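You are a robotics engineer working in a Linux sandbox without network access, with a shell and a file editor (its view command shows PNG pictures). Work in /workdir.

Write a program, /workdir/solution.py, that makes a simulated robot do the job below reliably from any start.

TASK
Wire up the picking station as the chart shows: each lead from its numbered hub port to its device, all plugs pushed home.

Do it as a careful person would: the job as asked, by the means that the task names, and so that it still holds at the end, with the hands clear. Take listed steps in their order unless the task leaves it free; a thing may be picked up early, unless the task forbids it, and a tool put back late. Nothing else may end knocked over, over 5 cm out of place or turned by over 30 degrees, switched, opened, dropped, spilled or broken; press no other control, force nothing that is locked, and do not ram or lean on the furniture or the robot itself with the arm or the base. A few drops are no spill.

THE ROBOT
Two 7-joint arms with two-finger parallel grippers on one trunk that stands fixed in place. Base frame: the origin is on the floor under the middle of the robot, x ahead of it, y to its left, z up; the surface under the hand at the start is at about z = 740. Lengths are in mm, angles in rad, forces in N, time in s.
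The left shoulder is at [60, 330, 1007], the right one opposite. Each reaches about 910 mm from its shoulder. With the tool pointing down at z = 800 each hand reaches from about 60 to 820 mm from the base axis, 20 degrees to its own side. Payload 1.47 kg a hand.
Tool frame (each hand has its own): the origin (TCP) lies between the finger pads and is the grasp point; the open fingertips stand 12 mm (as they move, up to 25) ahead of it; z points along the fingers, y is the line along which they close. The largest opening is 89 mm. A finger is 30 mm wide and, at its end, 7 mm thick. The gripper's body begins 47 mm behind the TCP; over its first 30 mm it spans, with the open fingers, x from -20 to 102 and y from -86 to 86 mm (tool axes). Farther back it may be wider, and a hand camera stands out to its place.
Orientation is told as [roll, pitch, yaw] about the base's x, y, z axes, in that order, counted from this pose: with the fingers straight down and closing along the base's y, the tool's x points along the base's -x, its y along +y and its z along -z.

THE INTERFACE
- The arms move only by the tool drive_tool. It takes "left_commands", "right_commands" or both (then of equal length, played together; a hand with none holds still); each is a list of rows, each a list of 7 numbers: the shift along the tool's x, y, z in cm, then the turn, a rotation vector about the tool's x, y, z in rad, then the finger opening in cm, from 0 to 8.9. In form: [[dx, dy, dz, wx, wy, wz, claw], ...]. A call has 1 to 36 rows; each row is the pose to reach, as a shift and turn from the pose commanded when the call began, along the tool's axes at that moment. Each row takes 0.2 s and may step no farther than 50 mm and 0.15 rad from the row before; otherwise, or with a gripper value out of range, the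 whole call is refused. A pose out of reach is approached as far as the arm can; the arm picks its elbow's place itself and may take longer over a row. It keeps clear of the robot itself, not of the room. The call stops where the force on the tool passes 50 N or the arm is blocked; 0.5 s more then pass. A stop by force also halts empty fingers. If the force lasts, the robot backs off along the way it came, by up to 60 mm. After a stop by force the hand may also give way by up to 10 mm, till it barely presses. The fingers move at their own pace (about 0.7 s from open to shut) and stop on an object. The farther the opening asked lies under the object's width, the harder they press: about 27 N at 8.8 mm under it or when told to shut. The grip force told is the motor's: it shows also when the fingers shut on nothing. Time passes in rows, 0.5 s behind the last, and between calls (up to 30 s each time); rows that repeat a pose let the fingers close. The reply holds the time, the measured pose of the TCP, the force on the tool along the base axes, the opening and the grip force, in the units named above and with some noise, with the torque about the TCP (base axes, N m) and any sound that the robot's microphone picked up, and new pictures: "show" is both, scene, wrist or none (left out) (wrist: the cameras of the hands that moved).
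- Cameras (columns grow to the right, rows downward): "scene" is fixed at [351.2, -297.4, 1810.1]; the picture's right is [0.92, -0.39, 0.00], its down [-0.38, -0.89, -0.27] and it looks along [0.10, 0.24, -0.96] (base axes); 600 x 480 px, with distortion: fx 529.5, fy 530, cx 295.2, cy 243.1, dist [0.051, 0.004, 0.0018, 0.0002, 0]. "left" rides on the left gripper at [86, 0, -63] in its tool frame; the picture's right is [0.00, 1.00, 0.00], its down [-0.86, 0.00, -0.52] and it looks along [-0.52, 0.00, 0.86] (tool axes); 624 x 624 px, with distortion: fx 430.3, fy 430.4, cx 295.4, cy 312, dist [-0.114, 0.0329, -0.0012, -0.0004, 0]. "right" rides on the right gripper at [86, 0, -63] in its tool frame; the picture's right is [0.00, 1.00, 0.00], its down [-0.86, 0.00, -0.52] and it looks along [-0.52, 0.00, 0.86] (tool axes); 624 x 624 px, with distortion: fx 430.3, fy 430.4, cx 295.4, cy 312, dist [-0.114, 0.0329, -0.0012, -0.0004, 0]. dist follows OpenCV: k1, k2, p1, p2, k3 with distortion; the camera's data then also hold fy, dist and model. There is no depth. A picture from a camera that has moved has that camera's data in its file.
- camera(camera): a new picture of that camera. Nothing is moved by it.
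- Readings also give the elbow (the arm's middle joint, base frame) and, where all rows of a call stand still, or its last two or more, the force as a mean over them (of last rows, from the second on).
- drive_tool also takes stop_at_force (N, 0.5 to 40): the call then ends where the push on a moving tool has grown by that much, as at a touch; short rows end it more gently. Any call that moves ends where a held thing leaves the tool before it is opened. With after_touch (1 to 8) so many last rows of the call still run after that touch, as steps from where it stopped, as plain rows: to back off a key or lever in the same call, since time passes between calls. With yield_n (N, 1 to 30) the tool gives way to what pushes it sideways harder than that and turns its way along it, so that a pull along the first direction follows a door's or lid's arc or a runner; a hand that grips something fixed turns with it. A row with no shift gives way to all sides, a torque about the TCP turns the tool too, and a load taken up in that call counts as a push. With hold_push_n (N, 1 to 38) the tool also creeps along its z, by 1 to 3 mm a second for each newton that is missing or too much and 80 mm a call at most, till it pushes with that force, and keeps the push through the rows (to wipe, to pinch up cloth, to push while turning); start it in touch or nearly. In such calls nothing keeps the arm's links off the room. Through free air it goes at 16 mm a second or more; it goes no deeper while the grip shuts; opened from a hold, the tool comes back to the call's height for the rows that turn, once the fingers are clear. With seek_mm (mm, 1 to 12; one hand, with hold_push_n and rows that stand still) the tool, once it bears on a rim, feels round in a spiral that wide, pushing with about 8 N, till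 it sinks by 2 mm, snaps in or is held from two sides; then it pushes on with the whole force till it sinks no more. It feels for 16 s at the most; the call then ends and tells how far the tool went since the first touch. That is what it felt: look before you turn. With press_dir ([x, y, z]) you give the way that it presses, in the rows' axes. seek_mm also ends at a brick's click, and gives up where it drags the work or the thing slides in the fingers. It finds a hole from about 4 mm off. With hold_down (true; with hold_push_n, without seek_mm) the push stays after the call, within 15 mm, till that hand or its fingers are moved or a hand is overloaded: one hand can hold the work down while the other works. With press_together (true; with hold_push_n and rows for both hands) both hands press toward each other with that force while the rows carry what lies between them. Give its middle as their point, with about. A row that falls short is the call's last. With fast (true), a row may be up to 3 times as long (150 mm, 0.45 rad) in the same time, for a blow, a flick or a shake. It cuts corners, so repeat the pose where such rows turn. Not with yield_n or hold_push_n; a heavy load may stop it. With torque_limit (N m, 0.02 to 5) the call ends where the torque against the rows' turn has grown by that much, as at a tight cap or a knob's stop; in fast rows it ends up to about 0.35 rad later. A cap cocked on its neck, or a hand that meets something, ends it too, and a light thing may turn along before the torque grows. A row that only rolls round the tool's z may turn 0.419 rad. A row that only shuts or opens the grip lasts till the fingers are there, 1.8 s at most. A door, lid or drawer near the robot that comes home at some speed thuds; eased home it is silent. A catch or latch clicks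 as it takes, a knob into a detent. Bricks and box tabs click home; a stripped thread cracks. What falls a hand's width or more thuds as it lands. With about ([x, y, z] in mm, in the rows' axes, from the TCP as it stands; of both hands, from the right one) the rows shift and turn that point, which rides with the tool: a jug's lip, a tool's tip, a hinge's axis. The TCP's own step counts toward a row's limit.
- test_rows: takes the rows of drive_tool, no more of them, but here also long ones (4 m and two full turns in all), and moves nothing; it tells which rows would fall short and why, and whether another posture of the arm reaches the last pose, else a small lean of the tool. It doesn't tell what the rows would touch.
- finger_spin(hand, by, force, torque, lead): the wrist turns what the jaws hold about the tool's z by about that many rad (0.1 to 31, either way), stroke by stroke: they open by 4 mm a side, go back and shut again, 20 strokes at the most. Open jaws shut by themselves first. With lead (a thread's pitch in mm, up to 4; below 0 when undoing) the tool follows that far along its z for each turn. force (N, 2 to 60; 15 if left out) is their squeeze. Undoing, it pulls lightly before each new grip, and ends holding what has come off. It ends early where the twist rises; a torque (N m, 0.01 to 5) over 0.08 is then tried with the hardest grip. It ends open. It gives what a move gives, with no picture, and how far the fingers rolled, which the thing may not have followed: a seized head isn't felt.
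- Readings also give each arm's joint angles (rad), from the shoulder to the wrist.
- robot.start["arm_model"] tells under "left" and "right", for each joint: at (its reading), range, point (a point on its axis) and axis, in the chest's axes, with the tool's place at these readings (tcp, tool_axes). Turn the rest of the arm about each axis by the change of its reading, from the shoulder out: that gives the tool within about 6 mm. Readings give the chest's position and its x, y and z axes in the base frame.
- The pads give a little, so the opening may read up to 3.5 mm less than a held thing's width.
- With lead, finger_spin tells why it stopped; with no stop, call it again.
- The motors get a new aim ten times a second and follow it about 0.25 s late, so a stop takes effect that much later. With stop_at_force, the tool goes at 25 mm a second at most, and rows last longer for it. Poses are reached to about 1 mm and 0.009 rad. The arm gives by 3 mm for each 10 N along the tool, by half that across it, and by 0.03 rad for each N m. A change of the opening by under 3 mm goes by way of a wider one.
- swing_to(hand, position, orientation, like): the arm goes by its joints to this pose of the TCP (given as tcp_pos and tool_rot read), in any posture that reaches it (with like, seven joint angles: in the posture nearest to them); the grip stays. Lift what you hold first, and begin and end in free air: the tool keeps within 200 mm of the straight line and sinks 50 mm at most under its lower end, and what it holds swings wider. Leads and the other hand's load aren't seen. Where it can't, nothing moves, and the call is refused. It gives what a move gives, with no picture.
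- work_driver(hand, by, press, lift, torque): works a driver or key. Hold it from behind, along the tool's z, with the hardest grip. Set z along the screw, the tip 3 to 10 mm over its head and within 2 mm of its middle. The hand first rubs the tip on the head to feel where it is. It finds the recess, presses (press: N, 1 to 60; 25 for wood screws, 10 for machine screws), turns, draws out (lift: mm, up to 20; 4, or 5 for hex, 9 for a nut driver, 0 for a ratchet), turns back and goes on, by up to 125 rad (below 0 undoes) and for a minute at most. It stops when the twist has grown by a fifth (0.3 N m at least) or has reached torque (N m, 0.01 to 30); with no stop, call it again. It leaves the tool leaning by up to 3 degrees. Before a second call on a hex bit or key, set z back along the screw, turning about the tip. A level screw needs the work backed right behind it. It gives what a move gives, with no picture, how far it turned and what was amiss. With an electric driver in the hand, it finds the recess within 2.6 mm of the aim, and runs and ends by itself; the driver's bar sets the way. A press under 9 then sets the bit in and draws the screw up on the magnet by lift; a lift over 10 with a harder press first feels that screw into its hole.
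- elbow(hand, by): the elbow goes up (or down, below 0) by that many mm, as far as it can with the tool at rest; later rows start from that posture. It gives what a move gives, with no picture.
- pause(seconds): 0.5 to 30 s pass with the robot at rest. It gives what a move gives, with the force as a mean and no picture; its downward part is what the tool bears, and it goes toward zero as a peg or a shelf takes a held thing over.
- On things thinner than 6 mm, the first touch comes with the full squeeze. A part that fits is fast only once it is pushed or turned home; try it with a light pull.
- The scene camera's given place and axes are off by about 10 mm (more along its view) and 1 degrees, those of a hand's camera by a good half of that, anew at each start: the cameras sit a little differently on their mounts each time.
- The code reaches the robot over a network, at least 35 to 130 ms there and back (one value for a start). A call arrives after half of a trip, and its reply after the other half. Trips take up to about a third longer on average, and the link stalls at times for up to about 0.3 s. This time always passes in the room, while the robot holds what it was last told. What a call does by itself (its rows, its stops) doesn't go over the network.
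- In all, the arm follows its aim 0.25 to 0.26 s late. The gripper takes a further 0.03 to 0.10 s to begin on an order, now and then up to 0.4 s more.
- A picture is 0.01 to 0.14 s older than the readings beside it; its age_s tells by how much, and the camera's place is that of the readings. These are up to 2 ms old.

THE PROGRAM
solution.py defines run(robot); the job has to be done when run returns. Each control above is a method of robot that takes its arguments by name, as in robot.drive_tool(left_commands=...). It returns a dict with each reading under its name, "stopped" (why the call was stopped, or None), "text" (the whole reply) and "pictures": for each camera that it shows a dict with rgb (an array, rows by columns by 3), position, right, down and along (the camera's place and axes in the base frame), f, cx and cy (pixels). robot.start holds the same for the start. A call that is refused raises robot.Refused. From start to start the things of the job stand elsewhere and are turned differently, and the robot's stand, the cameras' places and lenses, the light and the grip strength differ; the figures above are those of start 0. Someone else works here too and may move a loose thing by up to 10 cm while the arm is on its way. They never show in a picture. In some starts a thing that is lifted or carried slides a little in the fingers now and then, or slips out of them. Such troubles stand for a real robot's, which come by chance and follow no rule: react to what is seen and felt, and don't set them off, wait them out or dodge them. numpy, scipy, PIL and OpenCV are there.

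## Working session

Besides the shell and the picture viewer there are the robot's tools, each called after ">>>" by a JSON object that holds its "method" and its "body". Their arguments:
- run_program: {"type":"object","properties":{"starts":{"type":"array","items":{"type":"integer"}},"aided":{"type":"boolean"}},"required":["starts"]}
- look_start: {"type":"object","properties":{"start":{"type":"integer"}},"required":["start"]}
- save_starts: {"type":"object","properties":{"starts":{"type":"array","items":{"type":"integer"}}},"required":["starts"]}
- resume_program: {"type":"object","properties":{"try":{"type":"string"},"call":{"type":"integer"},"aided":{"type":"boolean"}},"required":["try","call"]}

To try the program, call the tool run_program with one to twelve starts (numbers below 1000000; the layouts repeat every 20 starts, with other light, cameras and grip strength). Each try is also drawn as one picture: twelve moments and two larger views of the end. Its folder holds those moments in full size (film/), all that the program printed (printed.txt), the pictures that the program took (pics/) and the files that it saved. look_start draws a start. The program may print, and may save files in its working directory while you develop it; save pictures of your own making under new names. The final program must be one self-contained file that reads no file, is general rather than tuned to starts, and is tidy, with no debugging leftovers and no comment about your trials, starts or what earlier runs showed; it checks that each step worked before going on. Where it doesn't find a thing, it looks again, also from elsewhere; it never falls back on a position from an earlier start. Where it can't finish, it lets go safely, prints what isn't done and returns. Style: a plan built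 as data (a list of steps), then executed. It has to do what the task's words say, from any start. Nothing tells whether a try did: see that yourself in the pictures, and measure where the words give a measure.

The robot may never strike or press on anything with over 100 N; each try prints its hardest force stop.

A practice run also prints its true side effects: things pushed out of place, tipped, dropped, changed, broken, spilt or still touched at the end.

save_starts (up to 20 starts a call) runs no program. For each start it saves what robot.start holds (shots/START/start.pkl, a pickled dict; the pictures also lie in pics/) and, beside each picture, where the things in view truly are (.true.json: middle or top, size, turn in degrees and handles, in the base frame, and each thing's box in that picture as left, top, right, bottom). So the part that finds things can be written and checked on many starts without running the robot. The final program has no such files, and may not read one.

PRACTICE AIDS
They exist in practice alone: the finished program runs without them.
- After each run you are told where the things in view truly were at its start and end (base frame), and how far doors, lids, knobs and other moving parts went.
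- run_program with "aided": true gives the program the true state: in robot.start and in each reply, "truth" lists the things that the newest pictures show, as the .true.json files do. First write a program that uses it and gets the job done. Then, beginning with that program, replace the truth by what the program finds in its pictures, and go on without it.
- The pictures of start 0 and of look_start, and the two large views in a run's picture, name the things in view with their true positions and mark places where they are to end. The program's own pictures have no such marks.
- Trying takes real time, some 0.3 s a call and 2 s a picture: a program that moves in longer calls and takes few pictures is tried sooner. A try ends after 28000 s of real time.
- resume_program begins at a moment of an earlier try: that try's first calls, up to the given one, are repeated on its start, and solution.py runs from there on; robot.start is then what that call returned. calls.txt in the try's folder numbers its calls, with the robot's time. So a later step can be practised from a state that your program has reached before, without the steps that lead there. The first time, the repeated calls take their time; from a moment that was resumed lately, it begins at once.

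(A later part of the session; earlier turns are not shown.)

```bash
cd /workdir/dev; cat p3_hand.py
```

```text
# ---------------------------------------------------------------- moving a hand

class Hand:
    """One arm with its gripper and camera. Its yaw counts on past half a turn."""

    def __init__(self, robot, side):
        self.robot, self.side = robot, side
        self.sign = 1 if side == "left" else -1
        self.shoulder = SHOULDER * [1, self.sign]
        self.mount = np.zeros(6)
        self.pose = np.zeros(6)
        self.opening = WIDE_OPEN
        self.read(robot.start)
        self.aim = self.pose  # the pose that the arm is taken to be commanded to

    def read(self, reply):
        roll, pitch, yaw = reply[f"{self.side}_tool_rot"]
        self.pose = np.r_[reply[f"{self.side}_tcp_pos"], roll, pitch, self.pose[5] + wrap(yaw - self.pose[5])]
        self.width = reply[f"{self.side}_width"]
        self.force = np.array(reply.get(f"{self.side}_mean force", reply[f"{self.side}_force"]))
        return reply

    def stretch(self, pose):
        return np.linalg.norm(pose[:2] - self.shoulder)

    def middle_yaw(self, pose):
        x, y = pose[:2] - self.shoulder
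        return np.arctan2(y, x) + self.sign * WRIST_MIDDLE

    def reaches(self, pose):
        return self.stretch(pose) < REACH and abs(wrap(pose[5] - self.middle_yaw(pose))) < WRIST_PLAY

    def wound(self, pose):
        """The same pose, with the yaw that the wrist can get to."""
        middle = self.middle_yaw(pose)
        return np.r_[pose[:5], middle + wrap(pose[5] - middle)]

    def drive(self, poses, show="none", **options):
        axes = turn(self.aim[3:]) @ TOOL_AXES
        rows = [[*((pose[:3] - self.aim[:3]) @ axes / 10).tolist(),
                 *Rotation.from_matrix(axes.T @ turn(pose[3:]) @ TOOL_AXES).as_rotvec().tolist(),
                 self.opening / 10] for pose in poses]
        reply = self.read(self.robot.drive_tool(**{f"{self.side}_commands": rows}, show=show, **options))
        arrived = not reply["stopped"] and self.is_at(poses[-1], 2.0)
        self.aim = 0.55 * poses[-1] + 0.45 * self.pose if arrived else self.pose
        return reply

    def move(self, *targets, step=40.0, hold=0, show="none", **options):
        """Go through the targets in straight lines. Returns the last reply; a stop ends the move."""
        poses = [self.aim]
        for target in map(self.wound, targets):
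            change = target - poses[-1]
            count = int(max(np.linalg.norm(change[:3]) / step, np.linalg.norm(change[3:]) / 0.13)) + 1
            poses += list(np.linspace(poses[-1], target, count + 1)[1:])
        poses = poses[1:] + poses[-1:] * hold
        while True:
            count = next((i for i, pose in enumerate(poses) if i == 36 or abs(pose[5] - self.pose[5]) > 2.8), len(poses))
            reply = self.drive(poses[:count], show if count == len(poses) else "none", **options)
            if count == len(poses) or reply["stopped"] or not self.is_at(poses[count - 1]):
                return reply
            poses = poses[count - 1:][1:]

    def is_at(self, pose, within=4.0):
        error = pose - self.pose
        return np.linalg.norm(error[:3]) < within and np.abs(wrap(error[3:])).max() < 0.02 + 0.008 * within

    def go(self, *targets, **options):
        """Like move, but the hand has to arrive."""
        reply = self.move(*targets, **options)
        if not self.is_at(targets[-1]):
            raise Trouble(f"the {self.side} hand did not get to {np.round(targets[-1], 2)}: {reply['stopped']}")
        return reply

    def settle(self, pose):
        for _ in range(2):
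            if not self.is_at(pose, 1.0):
                self.go(pose, hold=1)

    def grip(self, opening, show="none"):
        self.opening = opening
        return self.drive([self.aim] * 2, show)

    def route(self, target, station):
        """The corners of a way to the target that stays above the station."""
        level = station.table + TRAVEL_HEIGHT
        rise = [at_height(self.pose, level)] if self.pose[2] < level - 30 else []
        arrive = [at_height(target, level)] if target[2] < level - 30 else []
        return [*rise, *arrive, target]

    def look(self, *targets):
        """Take a picture from the last target, or from as near to it as the arm gets."""
        reply = self.move(*targets, hold=1, show="wrist")
        if reply["stopped"]:
            raise Trouble(f"the {self.side} hand met something: {reply['stopped']}")
        if self.side not in reply.get("pictures", {}):
            reply = self.robot.camera(camera=self.side)
        return View(reply["pictures"][self.side], self.mount)


# ---------------------------------------------------------------- choosing a grip

def gripper_shell(opening):
    """Points on the outside of the fingers, the gripper's body and the camera, in the hand's frame."""
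    z = np.arange(-FINGER_TIP, 76, 5)
    half_x = np.interp(z, [35, 47], [FINGER_HALF + 0.5, 22])
    half_y = np.interp(z, [-25, -10, 10, 20, 50], [*(opening / 2 + np.array([7, 13, 17, 34])), 67])
    sides = [np.c_[a * half_x, b * half_y, z] for a in (-1, 1) for b in (-1, 0, 1)]
    x = np.arange(-124.0, -20, 6)
    underside = np.interp(x, [-124, -106, -70, -20], [70, 42, 63, 85])
    return np.concatenate(sides + [np.c_[x, np.full(len(x), y), underside] for y in (-25, 0, 25)])


def plug_points(colour):
    length, width, height = TIPS[colour]
    return np.r_[lattice(np.linspace(-1, 1, 12), np.linspace(-1, 1, 8), (0, 1)) * BODY,
                 lattice(np.arange(0, length + 1, 2) + BODY[0], (-width / 2, 0, width / 2), [height / 2]),
                 lattice(np.arange(BOOT_END, -BODY[0], 2), (-3, 0, 3), [3])]


def solid_clutter(plugs):
    """Points on these plugs, and how much it matters that a finger keeps off each."""
    points = np.concatenate([np.zeros((0, 3))] + [place(plug.pose, plug_points(plug.colour)) for plug in plugs])
    return points, np.full(len(points), 5.0)


def clutter_around(plug, views, others, station):
    """As solid_clutter, together with the cables near the plug: the places coloured in all the views."""
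    grid = lattice(np.arange(-55, 36, 2.5), np.arange(-44, 45, 2), (4, 11, 15, 20, 26, 33, 41, 50))
    points = place(np.r_[plug.pose[:2], station.table, 0, 0, plug.pose[5]], grid)
    labels = np.array([view.label_at(view.project(points)[0]) for view in views])
    taken = np.zeros(len(points), bool)
    x, y, _ = unplace(plug.pose, points).T
    for colour, label in LABEL.items():
        shown = (labels > BARE).all(0) & ((labels == label).sum(0) >= 2)
        if colour == plug.colour:
            shown &= np.abs(y) > np.where(x > -BODY[0] - 3, BODY[1] + 2.5, 5.5)
        elif colour == "white":  # metal tips look white too
            shown &= (np.abs(y) > BODY[1]) | (x < BODY[0] - 3)
        taken |= shown
    solid, weights = solid_clutter(others)
    return np.r_[points[taken], solid], np.r_[np.where(grid[taken, 2] < 5, 0.05, 0.25), weights]


@dataclass(frozen=True)
class Hold:
    """A way to hold a plug."""
    part: str
    spot: tuple    # between the fingers, in the plug's frame
    facings: tuple  # the hand's yaw in the plug's frame
    opening: float
    depths: tuple  # the least and the most that the fingertips go past the plug's axis
    cost: float


ALONG, ACROSS = (np.pi, 0.0), (np.pi / 2, -np.pi / 2)
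HOLDS = (
    Hold("sides", (-5.5, 0), ALONG, 27, (-1.5, 4.0), 0.0),
    Hold("sides", (-5.5, 0), ALONG, 22, (-1.5, 4.0), 0.3),
    Hold("sides", (-5.5, 0), ALONG, 27, (-1.5, 1.2), 0.0),
    Hold("sides", (-5.5, 0), ALONG, 22, (-1.5, 1.2), 0.3),
    Hold("sides", (16, 0), ALONG, 23, (-1.5, 1.2), 1.5),
    Hold("boot", (-31, 0), ALONG, 12, (2.0, 5.5), 1.0),
    Hold("ends", (0, 0), ACROSS, 35, (-4.0, -4.0), 1.0),
    Hold("ends", (0, 9), ACROSS, 35, (-4.0, -4.0), 1.3),
    Hold("ends", (0, -9), ACROSS, 35, (-4.0, -4.0), 1.3),
)
TILTS = lattice((0, 0.2, -0.2, 0.35, -0.35), (0, 0.17, 0.32, -0.17))  # roll and pitch of the hand
WIDTHS = {"sides": (11.5, 18.5), "boot": (3.0, 9.5), "ends": (25.5, 30.0)}


@dataclass
class Grip:
    hand: Hand
    hold: Hold
    pose: np.ndarray
    crowding: float
    cost: float

    def held(self, plug, hand_pose):
        """Where the plug sits in the hand once the fingers have shut on it."""
        held = compose(invert(hand_pose), plug.pose)
        if self.hold.part == "sides":
            return np.array([held[0], 0, held[2], 0, held[4], np.pi * round(held[5] / np.pi)])
        return held

    def plugs_in(self, plug, seat, station):
        """Whether the plug can go into this seat held like this."""
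        grasp = invert(self.held(plug, self.pose))
        poses = [compose(pose, grasp) for pose in np.linspace(before_socket(seat, plug.colour), seat, 3)]
        shell = gripper_shell(27)
        return self.hold.part == "sides" and all(
            self.hand.reaches(pose) and station.clearance(place(pose, shell)) > 2 for pose in poses)


def before_socket(seat, colour, gap=5.0):
    return compose(seat, np.array([-TIPS[colour][0] - gap, 0, 0, 0, 0, 0]))


def backed_off(pose, by):
    return np.r_[place(pose, [0, 0, by]), pose[3:]]


def grips_for(plug, hands, seat, clutter, station):
    """The ways to take the plug from above, the best first."""
    points, weights = clutter
    upright = np.r_[plug.pose[:3], 0, plug.pose[4:]]
    grips = []
    for hold, tilt in itertools.product(HOLDS, TILTS):
        if hold.part == "ends" and tilt.any():
            continue
        shell = gripper_shell(hold.opening)
        for facing in hold.facings:
            pose = compose(upright, np.array([*hold.spot, 0, 0, 0, facing]))
            pose[3:5] = np.clip(pose[3:5], -0.5, 0.5) + tilt
            rise = turn(pose[3:])[2]
            room = pose[2] - station.table - 0.8 - np.abs(rise[:2]) @ [FINGER_HALF, hold.opening / 2 + 7]
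            depth = min(hold.depths[1], room / rise[2])
            bite = depth + (hold.part == "boot") * 12 * np.cos(facing) * np.sin(tilt[1])
            if bite < max(hold.depths[0], 10.5 * abs(tilt[0]) - 4.1):
                continue
            pose = backed_off(pose, FINGER_TIP - depth)
            if min(station.clearance(place(backed_off(pose, by), shell)) for by in (0, 20)) < 3:
                continue
            x, y, z = unplace(pose, points).T
            outer = hold.opening / 2 + np.interp(z, [-25, -10, 10, 20], [9, 15, 19, 36])
            crowding = weights[(np.abs(x) < FINGER_HALF + 1.5) & (np.abs(y) < outer) & (z > -FINGER_TIP - 0.5)].sum()
            cost = crowding + hold.cost + 0.5 * (facing == 0) + np.abs(tilt) @ [3, 2] + 0.05 * (4 - depth)
            grips += [Grip(hand, hold, pose, crowding, cost + max(hand.stretch(pose), hand.stretch(seat)) / 300)
                      for hand in hands if hand.reaches(pose)]
    return sorted(grips, key=lambda grip: grip.cost)


def free_spots(plug, view, station, goal, headings):
    """Poses near the plug at which it would lie in the open, the best first."""
    shifts = lattice(np.arange(-110, 111, 10), np.arange(-110, 111, 10), headings)
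    poses = np.zeros((len(shifts), 6))
    poses[:, :2], poses[:, 2], poses[:, 5] = plug.pose[:2] + shifts[:, :2], station.table + BODY[2], shifts[:, 2]
    footprint = place_all(poses, lattice(np.arange(-26, 27, 4), np.arange(-28, 29, 4), [-3]))
    labels = view.label_at(view.project(footprint)[0])
    vacated = (np.abs(unplace(plug.pose, footprint)[..., :2] - [-12, 0]) < [42, 11]).all(-1)
    taken = np.where(labels == HIDDEN, 0.15, labels > HIDDEN) * ~vacated
    ahead = station.in_front(poses[:, :3])
    cost = (30 * taken.mean(1) + np.maximum(85 - ahead, 0) / 10 + np.maximum(ahead - BENCH_DEPTH + 70, 0) / 10
            + np.linalg.norm(poses[:, :2] - goal[:2], axis=1) / 250 + np.linalg.norm(shifts[:, :2], axis=1) / 200
            + np.abs(wrap(poses[:, 5] - plug.pose[5])) / 2)
    return poses[cost.argsort()]
```

```bash
cd /workdir/dev; cat p4_job.py; cat p5_dev.py
```

```text
# ---------------------------------------------------------------- the steps

CALIBRATION_POSES = (  # of the left hand: in front of the face, to the left, up, roll, pitch, yaw
    (130, 70, 100, 0, -0.45, 0.1), (90, 110, 125, -0.35, -0.1, 0.3), (75, 90, 130, 0.4, 0.05, 0.2),
    (90, 150, 115, 0, -0.25, 0.8), (125, 300, 100, 0, -0.4, 0.3),
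)
CLOSE_LOOKS = (  # of the hand, from the plug: away from the camera, sideways, up
    (-10, 55, 115), (55, 0, 115), (-10, -55, 115),
)
CROWDED = 1.5
ATTEMPTS = 7
CARRY_HEIGHT = 115.0
HALF_TURN = np.array([0, 0, 0, 0, 0, np.pi])


class Job:
    def __init__(self, robot):
        self.robot = robot
        self.hands = [Hand(robot, "left"), Hand(robot, "right")]
        self.station = None
        self.seated = {}     # socket: colour
        self.last_left = {}  # colour: how far to the left its loose plugs were last seen

    # ------------------------------------------------------------ getting about

    def rest(self, hand):
        pose = np.array([300, 430 * hand.sign, 1040, 0, 0, 1.2 * hand.sign])
        if not hand.is_at(pose, 30):
            hand.move(*hand.route(pose, self.station))

    def use(self, hand):
        """Get the other arm out of this one's way."""
        for other in self.hands:
            if other is not hand:
                self.rest(other)
        return hand

    def nearest_hand(self, pose):
        return min(self.hands, key=lambda hand: hand.stretch(pose))

    def see(self, hand, pose):
        """A labelled picture from this pose, without the plugs that are home."""
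        view = hand.look(*hand.route(pose, self.station)).classify(self.station)
        for socket, colour in self.seated.items():
            corners = lattice((BOOT_END - 2, BODY[0]), (-11.5, 11.5), (-9.5, 9.5))
            view.hide(place(self.station.seat(socket), corners), colour)
        return view

    # ------------------------------------------------------------ the station

    def find_station(self):
        views = (View(self.robot.start["pictures"][hand.side]) for hand in self.hands)
        further = (hand.look(np.array([x, y * hand.sign, z, 0, pitch, 0.2 * hand.sign]))
                   for x, y, z, pitch in ((320, 230, 980, -0.35), (300, 300, 940, -0.5), (400, 200, 1000, -0.2))
                   for hand in self.hands)
        for view in itertools.chain(views, further):
            matched, self.station = recognise_station(view)
            print("station", matched)  # DEV
            if matched > 5.5:
                return
        raise Trouble("the row of sockets was not found")

    def calibrate(self):
        """Measure the station and both cameras' mounts from close pictures of the sockets."""
        shots = []
        for hand in self.hands:
            self.use(hand)
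            mirror = np.array([-1, hand.sign, 1, hand.sign, 1, hand.sign])
            for pose in CALIBRATION_POSES:
                picture = hand.look(self.station.pose_at(*(mirror * pose))).picture
                shots.append((hand.side, picture, dark_holes(picture["rgb"])))
        for within in (20, 8):
            self.fit_station(shots, within, leeway=5)
        self.station = Station(*self.station.pose[:2], self.feel_table(), self.station.heading)
        if self.fit_station(shots, 2.5, leeway=0.05) > 1:
            raise Trouble("the sockets do not lie as expected")

    def fit_station(self, shots, within, leeway):
        mounts = {hand.side: hand.mount for hand in self.hands}
        sightings = [(side, picture, match_holes(View(picture, mounts[side]), holes, self.station, within))
                     for side, picture, holes in shots]
        sightings = [sighting for sighting in sightings if sighting[2]]
        if any(sum(len(pairs) for side, _, pairs in sightings if side == own) < 8 for own in mounts):
            raise Trouble("too few sockets were seen from close by")
        self.station, mounts, error = adjust(self.station, mounts, sightings, leeway)
        print("calibration", self.station.pose, round(error, 2), *mounts.values())  # DEV
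        for hand in self.hands:
            hand.mount = mounts[hand.side]
        return error

    def feel_table(self):
        """Touch a bare spot with the fingertips. Returns the table's level."""
        view = self.overview(-250)
        spots = place(self.station.pose, lattice(np.arange(-200, -99, 10), np.arange(-350, -149, 10), [0]))
        patch = lattice(*[np.arange(-32, 33, 2)] * 2, [0])
        taken = (view.label_at(view.project(spots[:, None] + patch)[0]) != BARE).sum(1)
        for spot in spots[taken.argsort()[:40:15]]:
            touch = np.r_[spot + [0, 0, FINGER_TIP], 0, 0, -np.pi / 2]
            hand = self.use(self.nearest_hand(touch))
            hand.opening = 27
            hand.go(*hand.route(lifted(touch, 20), self.station))
            stopped = hand.move(lifted(touch, -6), step=1.5, hold=2, stop_at_force=3)["stopped"]
            level = hand.pose[2] - FINGER_TIP
            print("  table", level, hand.force, hand.pose)  # DEV
            self.withdraw()
            if stopped and abs(level - self.station.table) < 2.5:
                return level
        raise Trouble("the table was not felt where it was seen")

    # ------------------------------------------------------------ loose plugs

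    def overview(self, left, ahead=70, up=260):
        """Look out over the table from above the sockets."""
        pose = self.station.pose_at(-ahead, left, up, yaw=np.pi)
        hand = self.use(self.nearest_hand(pose))
        hand.opening = WIDE_OPEN
        return self.see(hand, pose)

    def sightings(self, colour):
        """Yield (plugs, view) for each overview that shows loose plugs of this colour."""
        port, device = (SOCKETS[socket] for socket in CHART[colour])
        first = self.last_left.get(colour, (port + device) / 2)
        lefts = [first, *sorted((-400, -200, 0, 200, 400), key=lambda left: abs(left - first))]
        for left, ahead, up in [(left, 70, 260) for left in lefts] + [(left, 170, 200) for left in lefts]:
            view = self.overview(left, ahead, up)
            plugs = find_plugs(view, colour, self.station)
            self.report("overview", plugs, view)  # DEV
            if plugs:
                yield plugs, view

    def examine(self, plug):
        """Measure a plug from close by. Returns it with the clutter around it, or None if it is not there."""
        hand = self.use(self.nearest_hand(plug.pose))
        hand.opening = 27
        yaw = hand.middle_yaw(plug.pose)
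        yaw += np.clip(wrap(plug.pose[5] + np.pi - yaw), -2.2, 2.2)
        views, corners = [], place(plug.pose, BODY_CORNERS)
        for offset in CLOSE_LOOKS:
            pose = compose(np.r_[plug.pose[:2], self.station.table, 0, 0, yaw], np.r_[offset, 0, 0, 0])
            for _ in range(12):
                if self.station.hides(corners[self.station.in_front(corners) > 2], place(pose, CAMERA)).any():
                    pose[:3] -= 7 * self.station.inward
            while self.station.clearance(place(pose, gripper_shell(hand.opening))) < 15:
                pose[:3] += [0, 0, 8] - 2 * self.station.inward
            views.append(self.see(hand, pose))
        fits = [fit for colour in CHART for fit in measure_plugs(views, colour, self.station, plug.pose)]
        self.report("close", fits, views[-1])  # DEV
        own = [fit for fit in fits if fit.colour == plug.colour and fit.gap(plug.pose) < 45]
        if not own:
            return None
        plug = min(own, key=lambda fit: fit.misfit + max(fit.gap(plug.pose) - 10, 0) / 100)
        others = [fit for fit in fits if fit.gap(plug.pose) > 12 or fit.colour not in (plug.colour, "white")]
        return plug, clutter_around(plug, views, others + self.seated_plugs(), self.station)

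    def seated_plugs(self):
        return [Plug(colour, self.station.seat(socket), 0.0) for socket, colour in self.seated.items()]

    def open_sockets(self, colour):
        return sorted((socket for socket in CHART[colour] if socket not in self.seated), key=SOCKETS.get)

    def pair_off(self, plugs):
        """Give each plug an open socket, so that the lead's legs do not cross. The handiest pair comes first."""
        sockets = self.open_sockets(plugs[0].colour)
        plugs = [plug for plug in plugs if plug.misfit < plugs[0].misfit + 0.2]
        if len(sockets) < 2 or len(plugs) < 2:
            return [(plug, sockets[0]) for plug in plugs]
        if unplace(plugs[0].pose, plugs[1].pose[:3])[1] < 0:
            plugs = plugs[::-1]

        def effort(pair):
            plug, seat = pair[0], self.station.seat(pair[1])
            clutter = solid_clutter([other for other in plugs if other is not plug])
            costs = (grip.cost for grip in grips_for(plug, self.hands, seat, clutter, self.station)
                     if grip.crowding < CROWDED and grip.plugs_in(plug, seat, self.station))
            return next(costs, 20) + self.station.in_front(plug.pose[:3]) / 80

        return sorted(zip(plugs, sockets), key=effort)

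    def locate(self, colour):
        """Find a loose plug of this colour: the plug, the clutter around it, its socket and an overview."""
        for plugs, view in self.sightings(colour):
            for plug, socket in self.pair_off(plugs):
                found = self.examine(plug)
                if found:
                    self.last_left[colour] = self.station.local(found[0].pose[:3])[1]
                    return (*found, socket, view)
        raise Trouble(f"no loose {colour} plug was found")

    def pick(self, plug, grip):
        """Shut the fingers on the plug. Returns its pose in the hand."""
        hand = self.use(grip.hand)
        hand.opening = grip.hold.opening
        above = backed_off(grip.pose, 20)
        hand.go(*hand.route(above, self.station), hold=1)
        hand.settle(above)
        hand.go(grip.pose, step=5, hold=1, stop_at_force=6)
        hand.settle(grip.pose)
        hand.grip(0, "wrist")
        print("  gripped", hand.pose - hand.wound(grip.pose), hand.width, hand.force)  # DEV
        least, most = WIDTHS[grip.hold.part]
        if not least < hand.width < most:
            width = hand.width
            hand.grip(grip.hold.opening)
            raise Trouble(f"the fingers shut to {width:.0f} mm, not on the plug's {grip.hold.part}")
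        return grip.held(plug, hand.pose)

    def carry(self, hand, target, level):
        """Bring the hand with its plug to the target, without tugging at the cable."""
        width = hand.width
        hand.go(at_height(hand.pose, level), at_height(target, level), target, step=15, hold=1, stop_at_force=6)
        if hand.width < width - 2:
            raise Trouble("the plug slipped out of the fingers")

    def put_down(self, hand, target, opening):
        """Carry the held plug to where the hand is at the target, low if the way is clear, and let go."""
        shell = gripper_shell(opening)
        level = max(hand.pose[2], target[2]) + 25
        way = np.linspace(at_height(hand.pose, level), at_height(hand.wound(target), level), 12)
        if min(self.station.clearance(place(pose, shell)) for pose in way) < 3:
            level = self.station.table + CARRY_HEIGHT
        self.carry(hand, lifted(target, 8), level)
        hand.move(target, step=3, stop_at_force=3)
        hand.grip(opening)

    def shift(self, plug, grip, seat, view):
        """Lay the plug down where it can be taken the right way for its socket."""
        hand, shell = grip.hand, gripper_shell(grip.hold.opening)
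        headings = np.r_[plug.pose[5], self.station.heading + np.array([-1.5, 0, 1.5])]
        grasp = invert(grip.held(plug, grip.pose))
        for spot in free_spots(plug, view, self.station, seat, headings)[:300]:
            target = compose(spot, grasp)
            handy = any(other.reaches(compose(spot, HALF_TURN)) and other.reaches(compose(seat, HALF_TURN))
                        for other in self.hands)
            if handy and hand.reaches(target) and self.station.clearance(place(target, shell)) > 5:
                print("  shift to", self.station.local(spot[:3]), spot[5])  # DEV
                self.put_down(hand, compose(spot, invert(self.pick(plug, grip))), grip.hold.opening)
                return
        raise Trouble("there is no free place to lay the plug")

    def withdraw(self):
        """Let go of whatever a hand holds near the table, and lift the hands clear."""
        for hand in self.hands:
            if hand.opening == 0 and hand.width > 3:
                hand.move(at_height(hand.pose, self.station.table + FINGER_TIP + 6), step=5, stop_at_force=3)
                hand.grip(27)
            if hand.pose[2] < self.station.table + TRAVEL_HEIGHT - 5:
                hand.move(at_height(hand.pose, self.station.table + TRAVEL_HEIGHT), step=20)

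    # ------------------------------------------------------------ sockets

    def check_hold(self, hand, held, colour):
        """Look at the plug between the fingers. Returns its pose in the hand."""
        view = View(self.robot.camera(camera=hand.side)["pictures"][hand.side], hand.mount).classify(self.station)
        fitted = refine(held, [view], colour, (3, 0.3, 3, 0, 0.1, 0.02), hand.pose)
        print("  in hand", held, fitted - held, misfit(compose(hand.pose, held), [view], colour), misfit(compose(hand.pose, fitted), [view], colour), hand.pose.tolist())  # DEV
        return held

    def push_home(self, hand, held, colour, seat):
        """Push the held plug into the socket. Returns whether it went home."""
        home = compose(seat, invert(held))
        beyond = home + np.r_[7 * self.station.inward, 0, 0, 0]
        reply = hand.move(beyond, step=1.5, hold=2, stop_at_force=15)
        short = (home - hand.pose)[:3] @ self.station.inward
        print("  pushed", hand.pose - hand.wound(home), hand.force, reply.get("heard"), bool(reply["stopped"]))  # DEV
        if "snap" not in reply.get("heard", "") and reply["stopped"]:
            direction = self.station.inward @ turn(hand.pose[3:]) @ TOOL_AXES
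            reply = hand.drive([hand.aim] * 3, hold_push_n=16, seek_mm=4, press_dir=direction.tolist())
            short = (home - hand.pose)[:3] @ self.station.inward
            print("  sought", hand.pose - hand.wound(home), hand.force, reply.get("heard"), reply["stopped"])  # DEV
        return "snap" in reply.get("heard", "") and short < 5

    def plug_in(self, plug, grip, socket):
        hand, seat = grip.hand, self.station.seat(socket)
        ready = before_socket(seat, plug.colour)
        held = self.pick(plug, grip)
        above = at_height(compose(ready, invert(held)), self.station.table + CARRY_HEIGHT)
        self.carry(hand, above, above[2])
        held = self.check_hold(hand, held, plug.colour)
        target = compose(ready, invert(held))
        hand.go(target, step=10, hold=1, stop_at_force=6)
        hand.settle(target)
        if not self.push_home(hand, held, plug.colour, seat):
            hand.move(target, step=5)
            self.put_down(hand, compose(plug.pose, invert(held)), grip.hold.opening)
            raise Trouble(f"the plug did not go into {socket}")
        self.seated[socket] = plug.colour
        hand.grip(27)
        aside = unplace(seat, compose(hand.pose, held)[:3])[1]
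        self.station = Station(*self.station.pose_at(0, 0.35 * np.clip(aside, -1.5, 1.5), 0)[[0, 1, 2, 5]])

    def wire(self, colour):
        """Plug in both ends of a lead. A plug that cannot be taken for that is first moved into the open."""
        tolerated = CROWDED
        for _ in range(ATTEMPTS):
            if not self.open_sockets(colour):
                return
            try:
                plug, clutter, socket, view = self.locate(colour)
                seat = self.station.seat(socket)
                grips = grips_for(plug, self.hands, seat, clutter, self.station)
                for g in grips[:1] + [g for g in grips if g.plugs_in(plug, seat, self.station)][:1]: print("  grip", socket, g.hand.side, g.hold.part, g.hold.spot, g.hold.opening, g.pose, round(g.cost, 2), round(g.crowding, 2), g.plugs_in(plug, seat, self.station))  # DEV
                grips = [grip for grip in grips if grip.crowding < tolerated] or grips[:1]
                direct = next((grip for grip in grips if grip.plugs_in(plug, seat, self.station)), None)
                if direct:
                    self.plug_in(plug, direct, socket)
                    tolerated = CROWDED
                elif grips:
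                    tolerated += CROWDED
                    self.shift(plug, grips[0], seat, view)
                else:
                    raise Trouble("no hand gets at the plug")
            except Trouble as trouble:
                print(f"{colour} lead: {trouble}")
            finally:
                self.withdraw()

    def press_again(self, socket, out):
        """Grip a plug that sticks out of its socket by so much and push it. Returns whether it is there."""
        seat = self.station.seat(socket)
        hand = self.use(self.nearest_hand(seat))
        pose = compose(seat, np.array([-6 - out, 0, 0, 0, 0.17, np.pi]))
        pose = backed_off(pose, FINGER_TIP - 4)
        hand.opening = 27
        hand.go(*hand.route(pose, self.station)[:-1], lifted(pose, 25))
        hand.go(pose, step=5, hold=1, stop_at_force=5)
        hand.grip(0)
        there = hand.width > WIDTHS["sides"][0]
        if there:
            hand.move(pose + np.r_[(out + 6) * self.station.inward, 0, 0, 0], step=1.5, hold=2, stop_at_force=15)
        hand.grip(27)
        self.withdraw()
        return there

    def inspect(self):
        """Look down on the sockets: press home what sticks out, and plug in again what is missing."""
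        for left in (-295, -70, 70, 295):
            pose = self.station.pose_at(-85, left, 160, pitch=0.3, yaw=np.pi)
            hand = self.use(self.nearest_hand(pose))
            hand.opening = WIDE_OPEN
            view = hand.look(*hand.route(pose, self.station)).classify(self.station)
            for socket, colour in list(self.seated.items()):
                if abs(SOCKETS[socket] - left) > 100 or SOCKETS[socket] * left < 0:
                    continue
                seat = self.station.seat(socket)
                fits = [refine(np.array([-out, 0, 0, 0, 0, 0]), [view], colour, (4, 1, 0.3, 0, 0, 0.02), seat)
                        for out in (0, 6)]
                scores = [misfit(compose(seat, fit), [view], colour)[0] for fit in fits]
                out = -fits[np.argmin(scores)][0]
                print("  inspect", socket, round(out, 1), np.round(scores, 2), CALLS[0])  # DEV
                if min(scores) > 0.45 or out > 1.8:
                    if not self.press_again(socket, np.clip(out, 0, 10)):
                        del self.seated[socket]
        for colour in CHART:
            self.wire(colour)

    def park(self):
        for hand in self.hands:
            self.rest(hand)

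    def report(self, what, plugs, view):  # DEV
        print(f"  {what} #{CALLS[0]}", " ".join(f"{p.colour[:2]}{self.station.local(p.pose[:3]).round(1).tolist()}r{p.pose[3]:.2f}p{p.pose[4]:.2f}h{np.degrees(wrap(p.pose[5])):.0f}m{p.misfit:.2f}" for p in plugs))  # DEV


def make_plan():
    """The steps, as (name, arguments). The leads that lie next to the station come first."""
    plan = [("find_station", ()), ("calibrate", ())]
    for colour in ("red", "yellow", "orange", "white", "green", "blue"):
        plan.append(("wire", (colour,)))
    return plan + [("inspect", ()), ("park", ())]


def run(robot):
    robot = Recorder(robot)  # DEV
    job = Job(robot)
    plan = make_plan()
    plan = dev_plan(job, plan)  # DEV
    try:
        for name, arguments in plan:
            dev_step(job, name, arguments)  # DEV
            getattr(job, name)(*arguments)
    except Trouble as trouble:
        print(f"Stopped: {trouble}")
    dev_step(job, "end", ())  # DEV
    if STEPS: return print("seated", job.seated)  # DEV
    for colour, sockets in CHART.items():
        for socket in sockets:
            if socket not in job.seated:
                print(f"Not done: the {colour} lead is not plugged into {socket}")


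# ---- development only
import time as _time, json as _json
np.set_printoptions(precision=2, suppress=True, linewidth=220)
CALLS = [0]
class Recorder:
    def __init__(self, robot):
        self.r = robot; self.start = robot.start; self.Refused = robot.Refused; self.t = robot.start["time_s"]; self.f = open("trace.txt", "w")
    def __getattr__(self, name):
        def call(**kw):
            rep = getattr(self.r, name)(**kw); CALLS[0] += 1; self.t = rep.get("time_s", self.t)
            odd = [l for l in rep["text"].split("\n") if "reach" in l or "left the" in l or "slip" in l or "blocked" in l or "passes" in l or "over 50" in l]
            if odd: print("   !", CALLS[0], odd)
            if rep.get("heard"): print("   heard", CALLS[0], rep["heard"])
            side = "left" if "left_commands" in kw or kw.get("hand") == "left" or kw.get("camera") == "left" else "right"
            self.f.write(_json.dumps(dict(n=CALLS[0], name=name, side=side, rows=len(kw.get(side + "_commands", [])), opt={k: v for k, v in kw.items() if "commands" not in k},
                t=self.t, stopped=rep.get("stopped"), **{k[len(side) + 1:]: v for k, v in rep.items() if k.startswith(side + "_")}), default=lambda a: np.asarray(a).tolist()) + "\n"); self.f.flush()
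            return rep
        return call
def dev_step(job, name, arguments):
    print(f"== {name} {arguments} call {CALLS[0]} t {job.robot.t}")
    if job.station is not None:
        with open("states.txt", "a") as f:
            f.write(_json.dumps(dict(call=CALLS[0], step=[name, list(arguments)], station=[*job.station.pose[:3], job.station.heading], seated=job.seated, last_left=job.last_left,
                hands=[dict(mount=h.mount.tolist(), yaw=h.pose[5], opening=h.opening) for h in job.hands])) + "\n")
def dev_plan(job, plan):
    if RESUME:
        job.station = Station(*RESUME["station"]); job.seated = RESUME["seated"]; job.last_left = RESUME["last_left"]; CALLS[0] = RESUME["call"]
        for h, s in zip(job.hands, RESUME["hands"]):
            h.mount = np.array(s["mount"]); h.pose[5] = s["yaw"] + wrap(h.pose[5] - s["yaw"]); h.opening = s["opening"]; h.aim = h.pose
        plan = plan[[[n, list(a)] for n, a in plan].index(RESUME["step"]):]
    return plan[:STEPS] if STEPS else plan
```

```bash
cd /workdir/dev; cat kin.py tr.py lg.sh t1.py t2.py mont.py; ls ../runs; ls ../runs/009_start6* | head -30; python3 tr.py 009_start6 1 20 | cut -c1-260
```

```text
import numpy as np
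from scipy.spatial.transform import Rotation as Rot
def fk(m,q,chest=np.array([0,0,1007.])):
    R=np.eye(3);t=np.zeros(3);pts=[];ax=[]
    for a,p,q0,qi in zip(m['axis'],m['point'],m['at'],q):
        a=np.array(a)/np.linalg.norm(a);p=np.array(p)
        pts.append(R@p+t+chest);ax.append(R@a)
        Ri=Rot.from_rotvec(a*(qi-q0)).as_matrix()
        t=t+R@(p-Ri@p);R=R@Ri
    return R@np.array(m['tcp'])+t+chest,R@np.array(m['tool_axes']).T,np.array(pts),np.array(ax)
"""tr.py RUN first last : trace lines;  pic(run,n) gives the picture of call n"""
import sys,json,glob,os,numpy as np
from PIL import Image
def rundir(r): return sorted(glob.glob(f'/workdir/runs/{r}*'))[0]
def trace(r): return [json.loads(l) for l in open(rundir(r)+'/trace.txt')]
def files(r):
    T=[t for t in trace(r) if t['name']=='camera' or t['opt'].get('show') in('wrist',)]
    F=[f for f in sorted(glob.glob(rundir(r)+'/pics/*.png'),key=lambda f:int(os.path.basename(f).split('_')[0])) if not os.path.basename(f).startswith('000') and 'scene' not in f]
    F=F[len(F)-len(T):] if len(F)>len(T) else F
    return {t['n']:f for t,f in zip(T,F)}
def pic(f):
    j=json.load(open(f[:-4]+'.json'))
    j={k:(np.array(v) if isinstance(v,list) else v) for k,v in j.items()}
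    j['rgb']=np.array(Image.open(f).convert('RGB'));return j
def states(r): return [json.loads(l) for l in open(rundir(r)+'/states.txt')]
if __name__=='__main__':
    if sys.argv[1]=='pics':
        F=files(sys.argv[2]);ns=[int(a) for a in sys.argv[4:]];size=int(sys.argv[3])
        import mont
        ns=[min(F,key=lambda k:abs(k-n)) for n in ns]
        mont.mont([Image.open(F[n]).convert('RGB').rotate(180).resize((size,size),Image.LANCZOS) for n in ns],'/workdir/v/a.png',min(len(ns),max(1,1900//size)),ns)
    else:
      for t in trace(sys.argv[1]):
        if int(sys.argv[2])<=t['n']<=int(sys.argv[3]): print(t['n'],t['side'][0],t['rows'],t['t'],t.get('tcp_pos'),t.get('tool_rot'),'F',t.get('force'),'T',t.get('wrist_torque'),'w',t.get('width'),'el',t.get('elbow'),{k:v for k,v in t['opt'].items() if v!='none'},(t['stopped'] or '')[:60])
#!/bin/bash
# compact log
grep -v "heard .* snap" /workdir/runs/$1*/printed.txt | awk '!(($1=="grip") && $0==p){print} {p=$0}' | sed -E 's/ \[[-0-9., e]+, [-0-9., e]+\]$//; s/stopped in row 3 \((left|right) hand\): //; s/; the commanded pose.*//; s/r0.00p0.00//g; s/, 6.5\]/]/g; s/  +/ /g; s/hand out of reach, approached as far as the arm can: //' | cut -c1-${2:-190}
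import pickle,json,time,sys
from s import *
from PIL import Image
np.set_printoptions(precision=2,suppress=True,linewidth=200)
PAL=np.array([[128,128,128],[0,0,0],[255,0,0],[0,0,255],[0,200,0],[255,255,255],[255,128,0],[255,255,0]],np.uint8)
def draw(view,plugs,labels=False):
    im=PAL[view.labels] if labels else view.rgb.copy()
    im=np.ascontiguousarray(im)
    for p in plugs:
        pts,sh=outline(p.pose[None],view,p.colour)
        for u in view.project(place(p.pose,pts[sh]))[0]:
            if np.abs(u).max()<2000: cv2.circle(im,tuple(int(round(a)) for a in u),1,(255,0,255),-1)
    return im[::-1,::-1]
if __name__=='__main__':
  ims=[]
  for i in range(20):
    S=pickle.load(open(f'../shots/{i}/start.pkl','rb'))
    r=[recognise_station(View(S['pictures'][s])) for s in ('left','right')]
    print(i,[(round(a,1),b.pose[[0,1,5]] if b else None) for a,b in r])
    st=max(r,key=lambda a:a[0])[1]
    if st is None: continue
    for side in ('left','right'):
        t=time.time()
        v=View(S['pictures'][side]).classify(st)
        P=[p for c in CHART for p in find_plugs(v,c,st)]
        print('   ',side,round(time.time()-t,1),' '.join(f'{p.colour[:2]}{st.local(p.pose[:3])[:2].round().astype(int).tolist()}h{np.degrees(wrap(p.pose[5])):.0f}m{p.misfit:.2f}' for p in P))
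        if i in (3,4,19): ims+=[Image.fromarray(draw(v,P,True))]
  import mont;mont.mont(ims,'../v/a.png',3)
import pickle
from s import *
np.set_printoptions(precision=1,suppress=True,linewidth=200)
def tri(vs,ps):
    A=np.zeros((3,3));b=np.zeros(3)
    for v,p in zip(vs,ps):
        d=v.rays(p);d/=np.linalg.norm(d);M=np.eye(3)-np.outer(d,d);A+=M;b+=M@v.eye
    return np.linalg.solve(A,b)
for i in range(20):
    S=pickle.load(open(f'../shots/{i}/start.pkl','rb'))
    V=[View(S['pictures'][s]) for s in ('left','right')]
    sc,st=max([recognise_station(v) for v in V],key=lambda a:a[0])
    out=[]
    for c in ('yellow','orange','green'):
        ps=[]
        for v in V:
            if v.labels is None: v.classify(st)
            n,l,s,ce=cv2.connectedComponentsWithStats((v.labels==LABEL[c]).astype(np.uint8))
            k=[j for j in range(1,n) if s[j,2]>50 and s[j,2]>3*s[j,3] and s[j,4]>0.35*s[j,2]*s[j,3] and st.local(v.on_level(ce[j],740))[0]>100]
            if k: ps.append(ce[k[0]])
        if len(ps)==2: out.append((c,st.local(tri(V,ps))))
    print(i,st.pose[:2],np.array(S['left_tcp_pos']),S['left_tool_rot'],np.array(S['right_tcp_pos']),S['right_tool_rot'],*[f'{c[0]}{p}' for c,p in out])
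import sys
from PIL import Image, ImageDraw
def mont(ims,out,cols=3,labels=None):
    w,h=ims[0].size
    rows=(len(ims)+cols-1)//cols
    M=Image.new('RGB',(w*cols,h*rows))
    for k,im in enumerate(ims):
        M.paste(im,(k%cols*w,k//cols*h))
        if labels: ImageDraw.Draw(M).text((k%cols*w+3,k//cols*h+3),str(labels[k]),fill=(255,255,0))
    M.save(out)
if __name__=='__main__':
    out,cols,size=sys.argv[1],int(sys.argv[2]),int(sys.argv[3])
    ims=[]
    for f in sys.argv[4:]:
        im=Image.open(f).convert('RGB')
        if im.size[0]==im.size[1]: im=im.rotate(180)
        ims.append(im.resize((size,size*im.size[1]//im.size[0]),Image.LANCZOS))
    mont(ims,out,cols,[f.split('/')[-1] for f in sys.argv[4:]])
002_start0
003_start0
004_start0
005_start0
006_start0
007_start10
007_start3
007_start6
007_start7
008_start0
009_start1
009_start6
calls.txt
film
film.png
pics
printed.txt
solution.py
states.txt
trace.txt
1 l 9 2.6 [321.4, 230.5, 979.1] [0.002, -0.351, 0.201] F [-1.0, 0.0, -0.3] T [-0.01, 0.0, 0.0] w 88.8 el [-139.0, 406.0, 1212.8] {'show': 'wrist'} 
2 r 8 4.9 [321.8, -230.0, 982.9] [-0.002, -0.347, -0.2] F [0.6, -0.4, 0.8] T [0.03, 0.08, 0.0] w 88.6 el [-147.3, -126.0, 1064.1] {'show': 'wrist'} 
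3 r 9 7.6 [298.4, -430.1, 1036.4] [0.002, 0.0, -1.205] F [-0.8, -0.3, -0.6] T [0.0, 0.0, 0.01] w 88.6 el [179.5, -72.8, 1102.6] {} 
4 l 9 9.8 [357.9, 19.9, 864.0] [0.002, -0.429, 0.113] F [-0.5, 0.0, -0.7] T [-0.01, -0.03, -0.03] w 88.8 el [62.9, 292.4, 1301.7] {'show': 'wrist'} 
5 l 5 11.5 [411.7, 16.0, 865.9] [-0.354, -0.103, 0.297] F [0.1, -0.2, 0.7] T [0.01, -0.01, -0.01] w 88.8 el [97.3, 296.4, 1297.2] {'show': 'wrist'} 
6 l 7 13.6 [427.5, -4.2, 870.9] [0.395, 0.047, 0.198] F [-0.8, -0.4, 0.8] T [-0.02, 0.0, 0.01] w 88.8 el [222.0, 229.4, 1235.1] {'show': 'wrist'} 
7 l 7 15.8 [408.7, 54.0, 855.1] [0.005, -0.248, 0.789] F [-0.3, -0.2, 0.2] T [-0.01, -0.02, 0.02] w 88.8 el [123.4, 284.4, 1293.8] {'show': 'wrist'} 
8 l 5 17.4 [375.0, 206.6, 840.2] [-0.002, -0.403, 0.295] F [-0.6, -0.2, 0.6] T [0.03, -0.02, 0.02] w 88.8 el [3.5, 330.8, 1297.7] {'show': 'wrist'} 
9 l 9 20.0 [298.9, 428.6, 1039.5] [-0.001, -0.003, 1.201] F [0.6, -0.7, -0.1] T [0.01, 0.02, 0.01] w 88.8 el [-119.2, 351.8, 1243.9] {} 
10 r 11 21.8 [336.8, -281.9, 928.6] [0.002, -0.25, -0.594] F [0.6, 0.3, -0.1] T [0.01, 0.04, -0.02] w 88.6 el [19.7, -52.4, 909.5] {'show': 'wrist'} 
11 r 5 23.5 [408.3, -205.2, 865.4] [0.349, -0.096, -0.304] F [-0.4, 0.2, -0.4] T [0.0, -0.01, -0.02] w 88.6 el [26.8, -36.2, 1017.7] {'show': 'wrist'} 
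12 r 7 25.6 [424.5, -185.2, 871.4] [-0.396, 0.051, -0.206] F [-0.1, 0.3, 0.2] T [-0.02, 0.03, 0.0] w 88.6 el [56.0, -34.3, 978.7] {'show': 'wrist'} 
13 r 7 27.1 [416.0, -218.5, 862.9] [-0.18, -0.115, -0.532] F [-0.2, 0.0, -0.4] T [0.01, 0.0, 0.0] w 88.6 el [69.3, -52.1, 897.9] {'show': 'wrist'} 
14 r 6 28.6 [388.2, -333.0, 847.0] [-0.063, -0.297, -0.382] F [1.1, -0.6, 0.2] T [-0.03, 0.02, 0.0] w 88.6 el [12.1, -44.4, 936.3] {'show': 'wrist'} 
15 r 23 30.5 [394.1, -337.3, 872.3] [-0.049, -0.249, -0.824] F [0.7, 0.5, 0.0] T [0.03, -0.01, 0.01] w 88.6 el [80.3, -56.5, 898.6] {'show': 'wrist'} 
16 r 10 32.0 [392.8, -338.4, 873.3] [-0.054, -0.239, -0.834] F [-0.2, -0.1, 0.6] T [0.0, 0.02, 0.0] w 26.9 el [84.1, -50.8, 901.6] {} 
```

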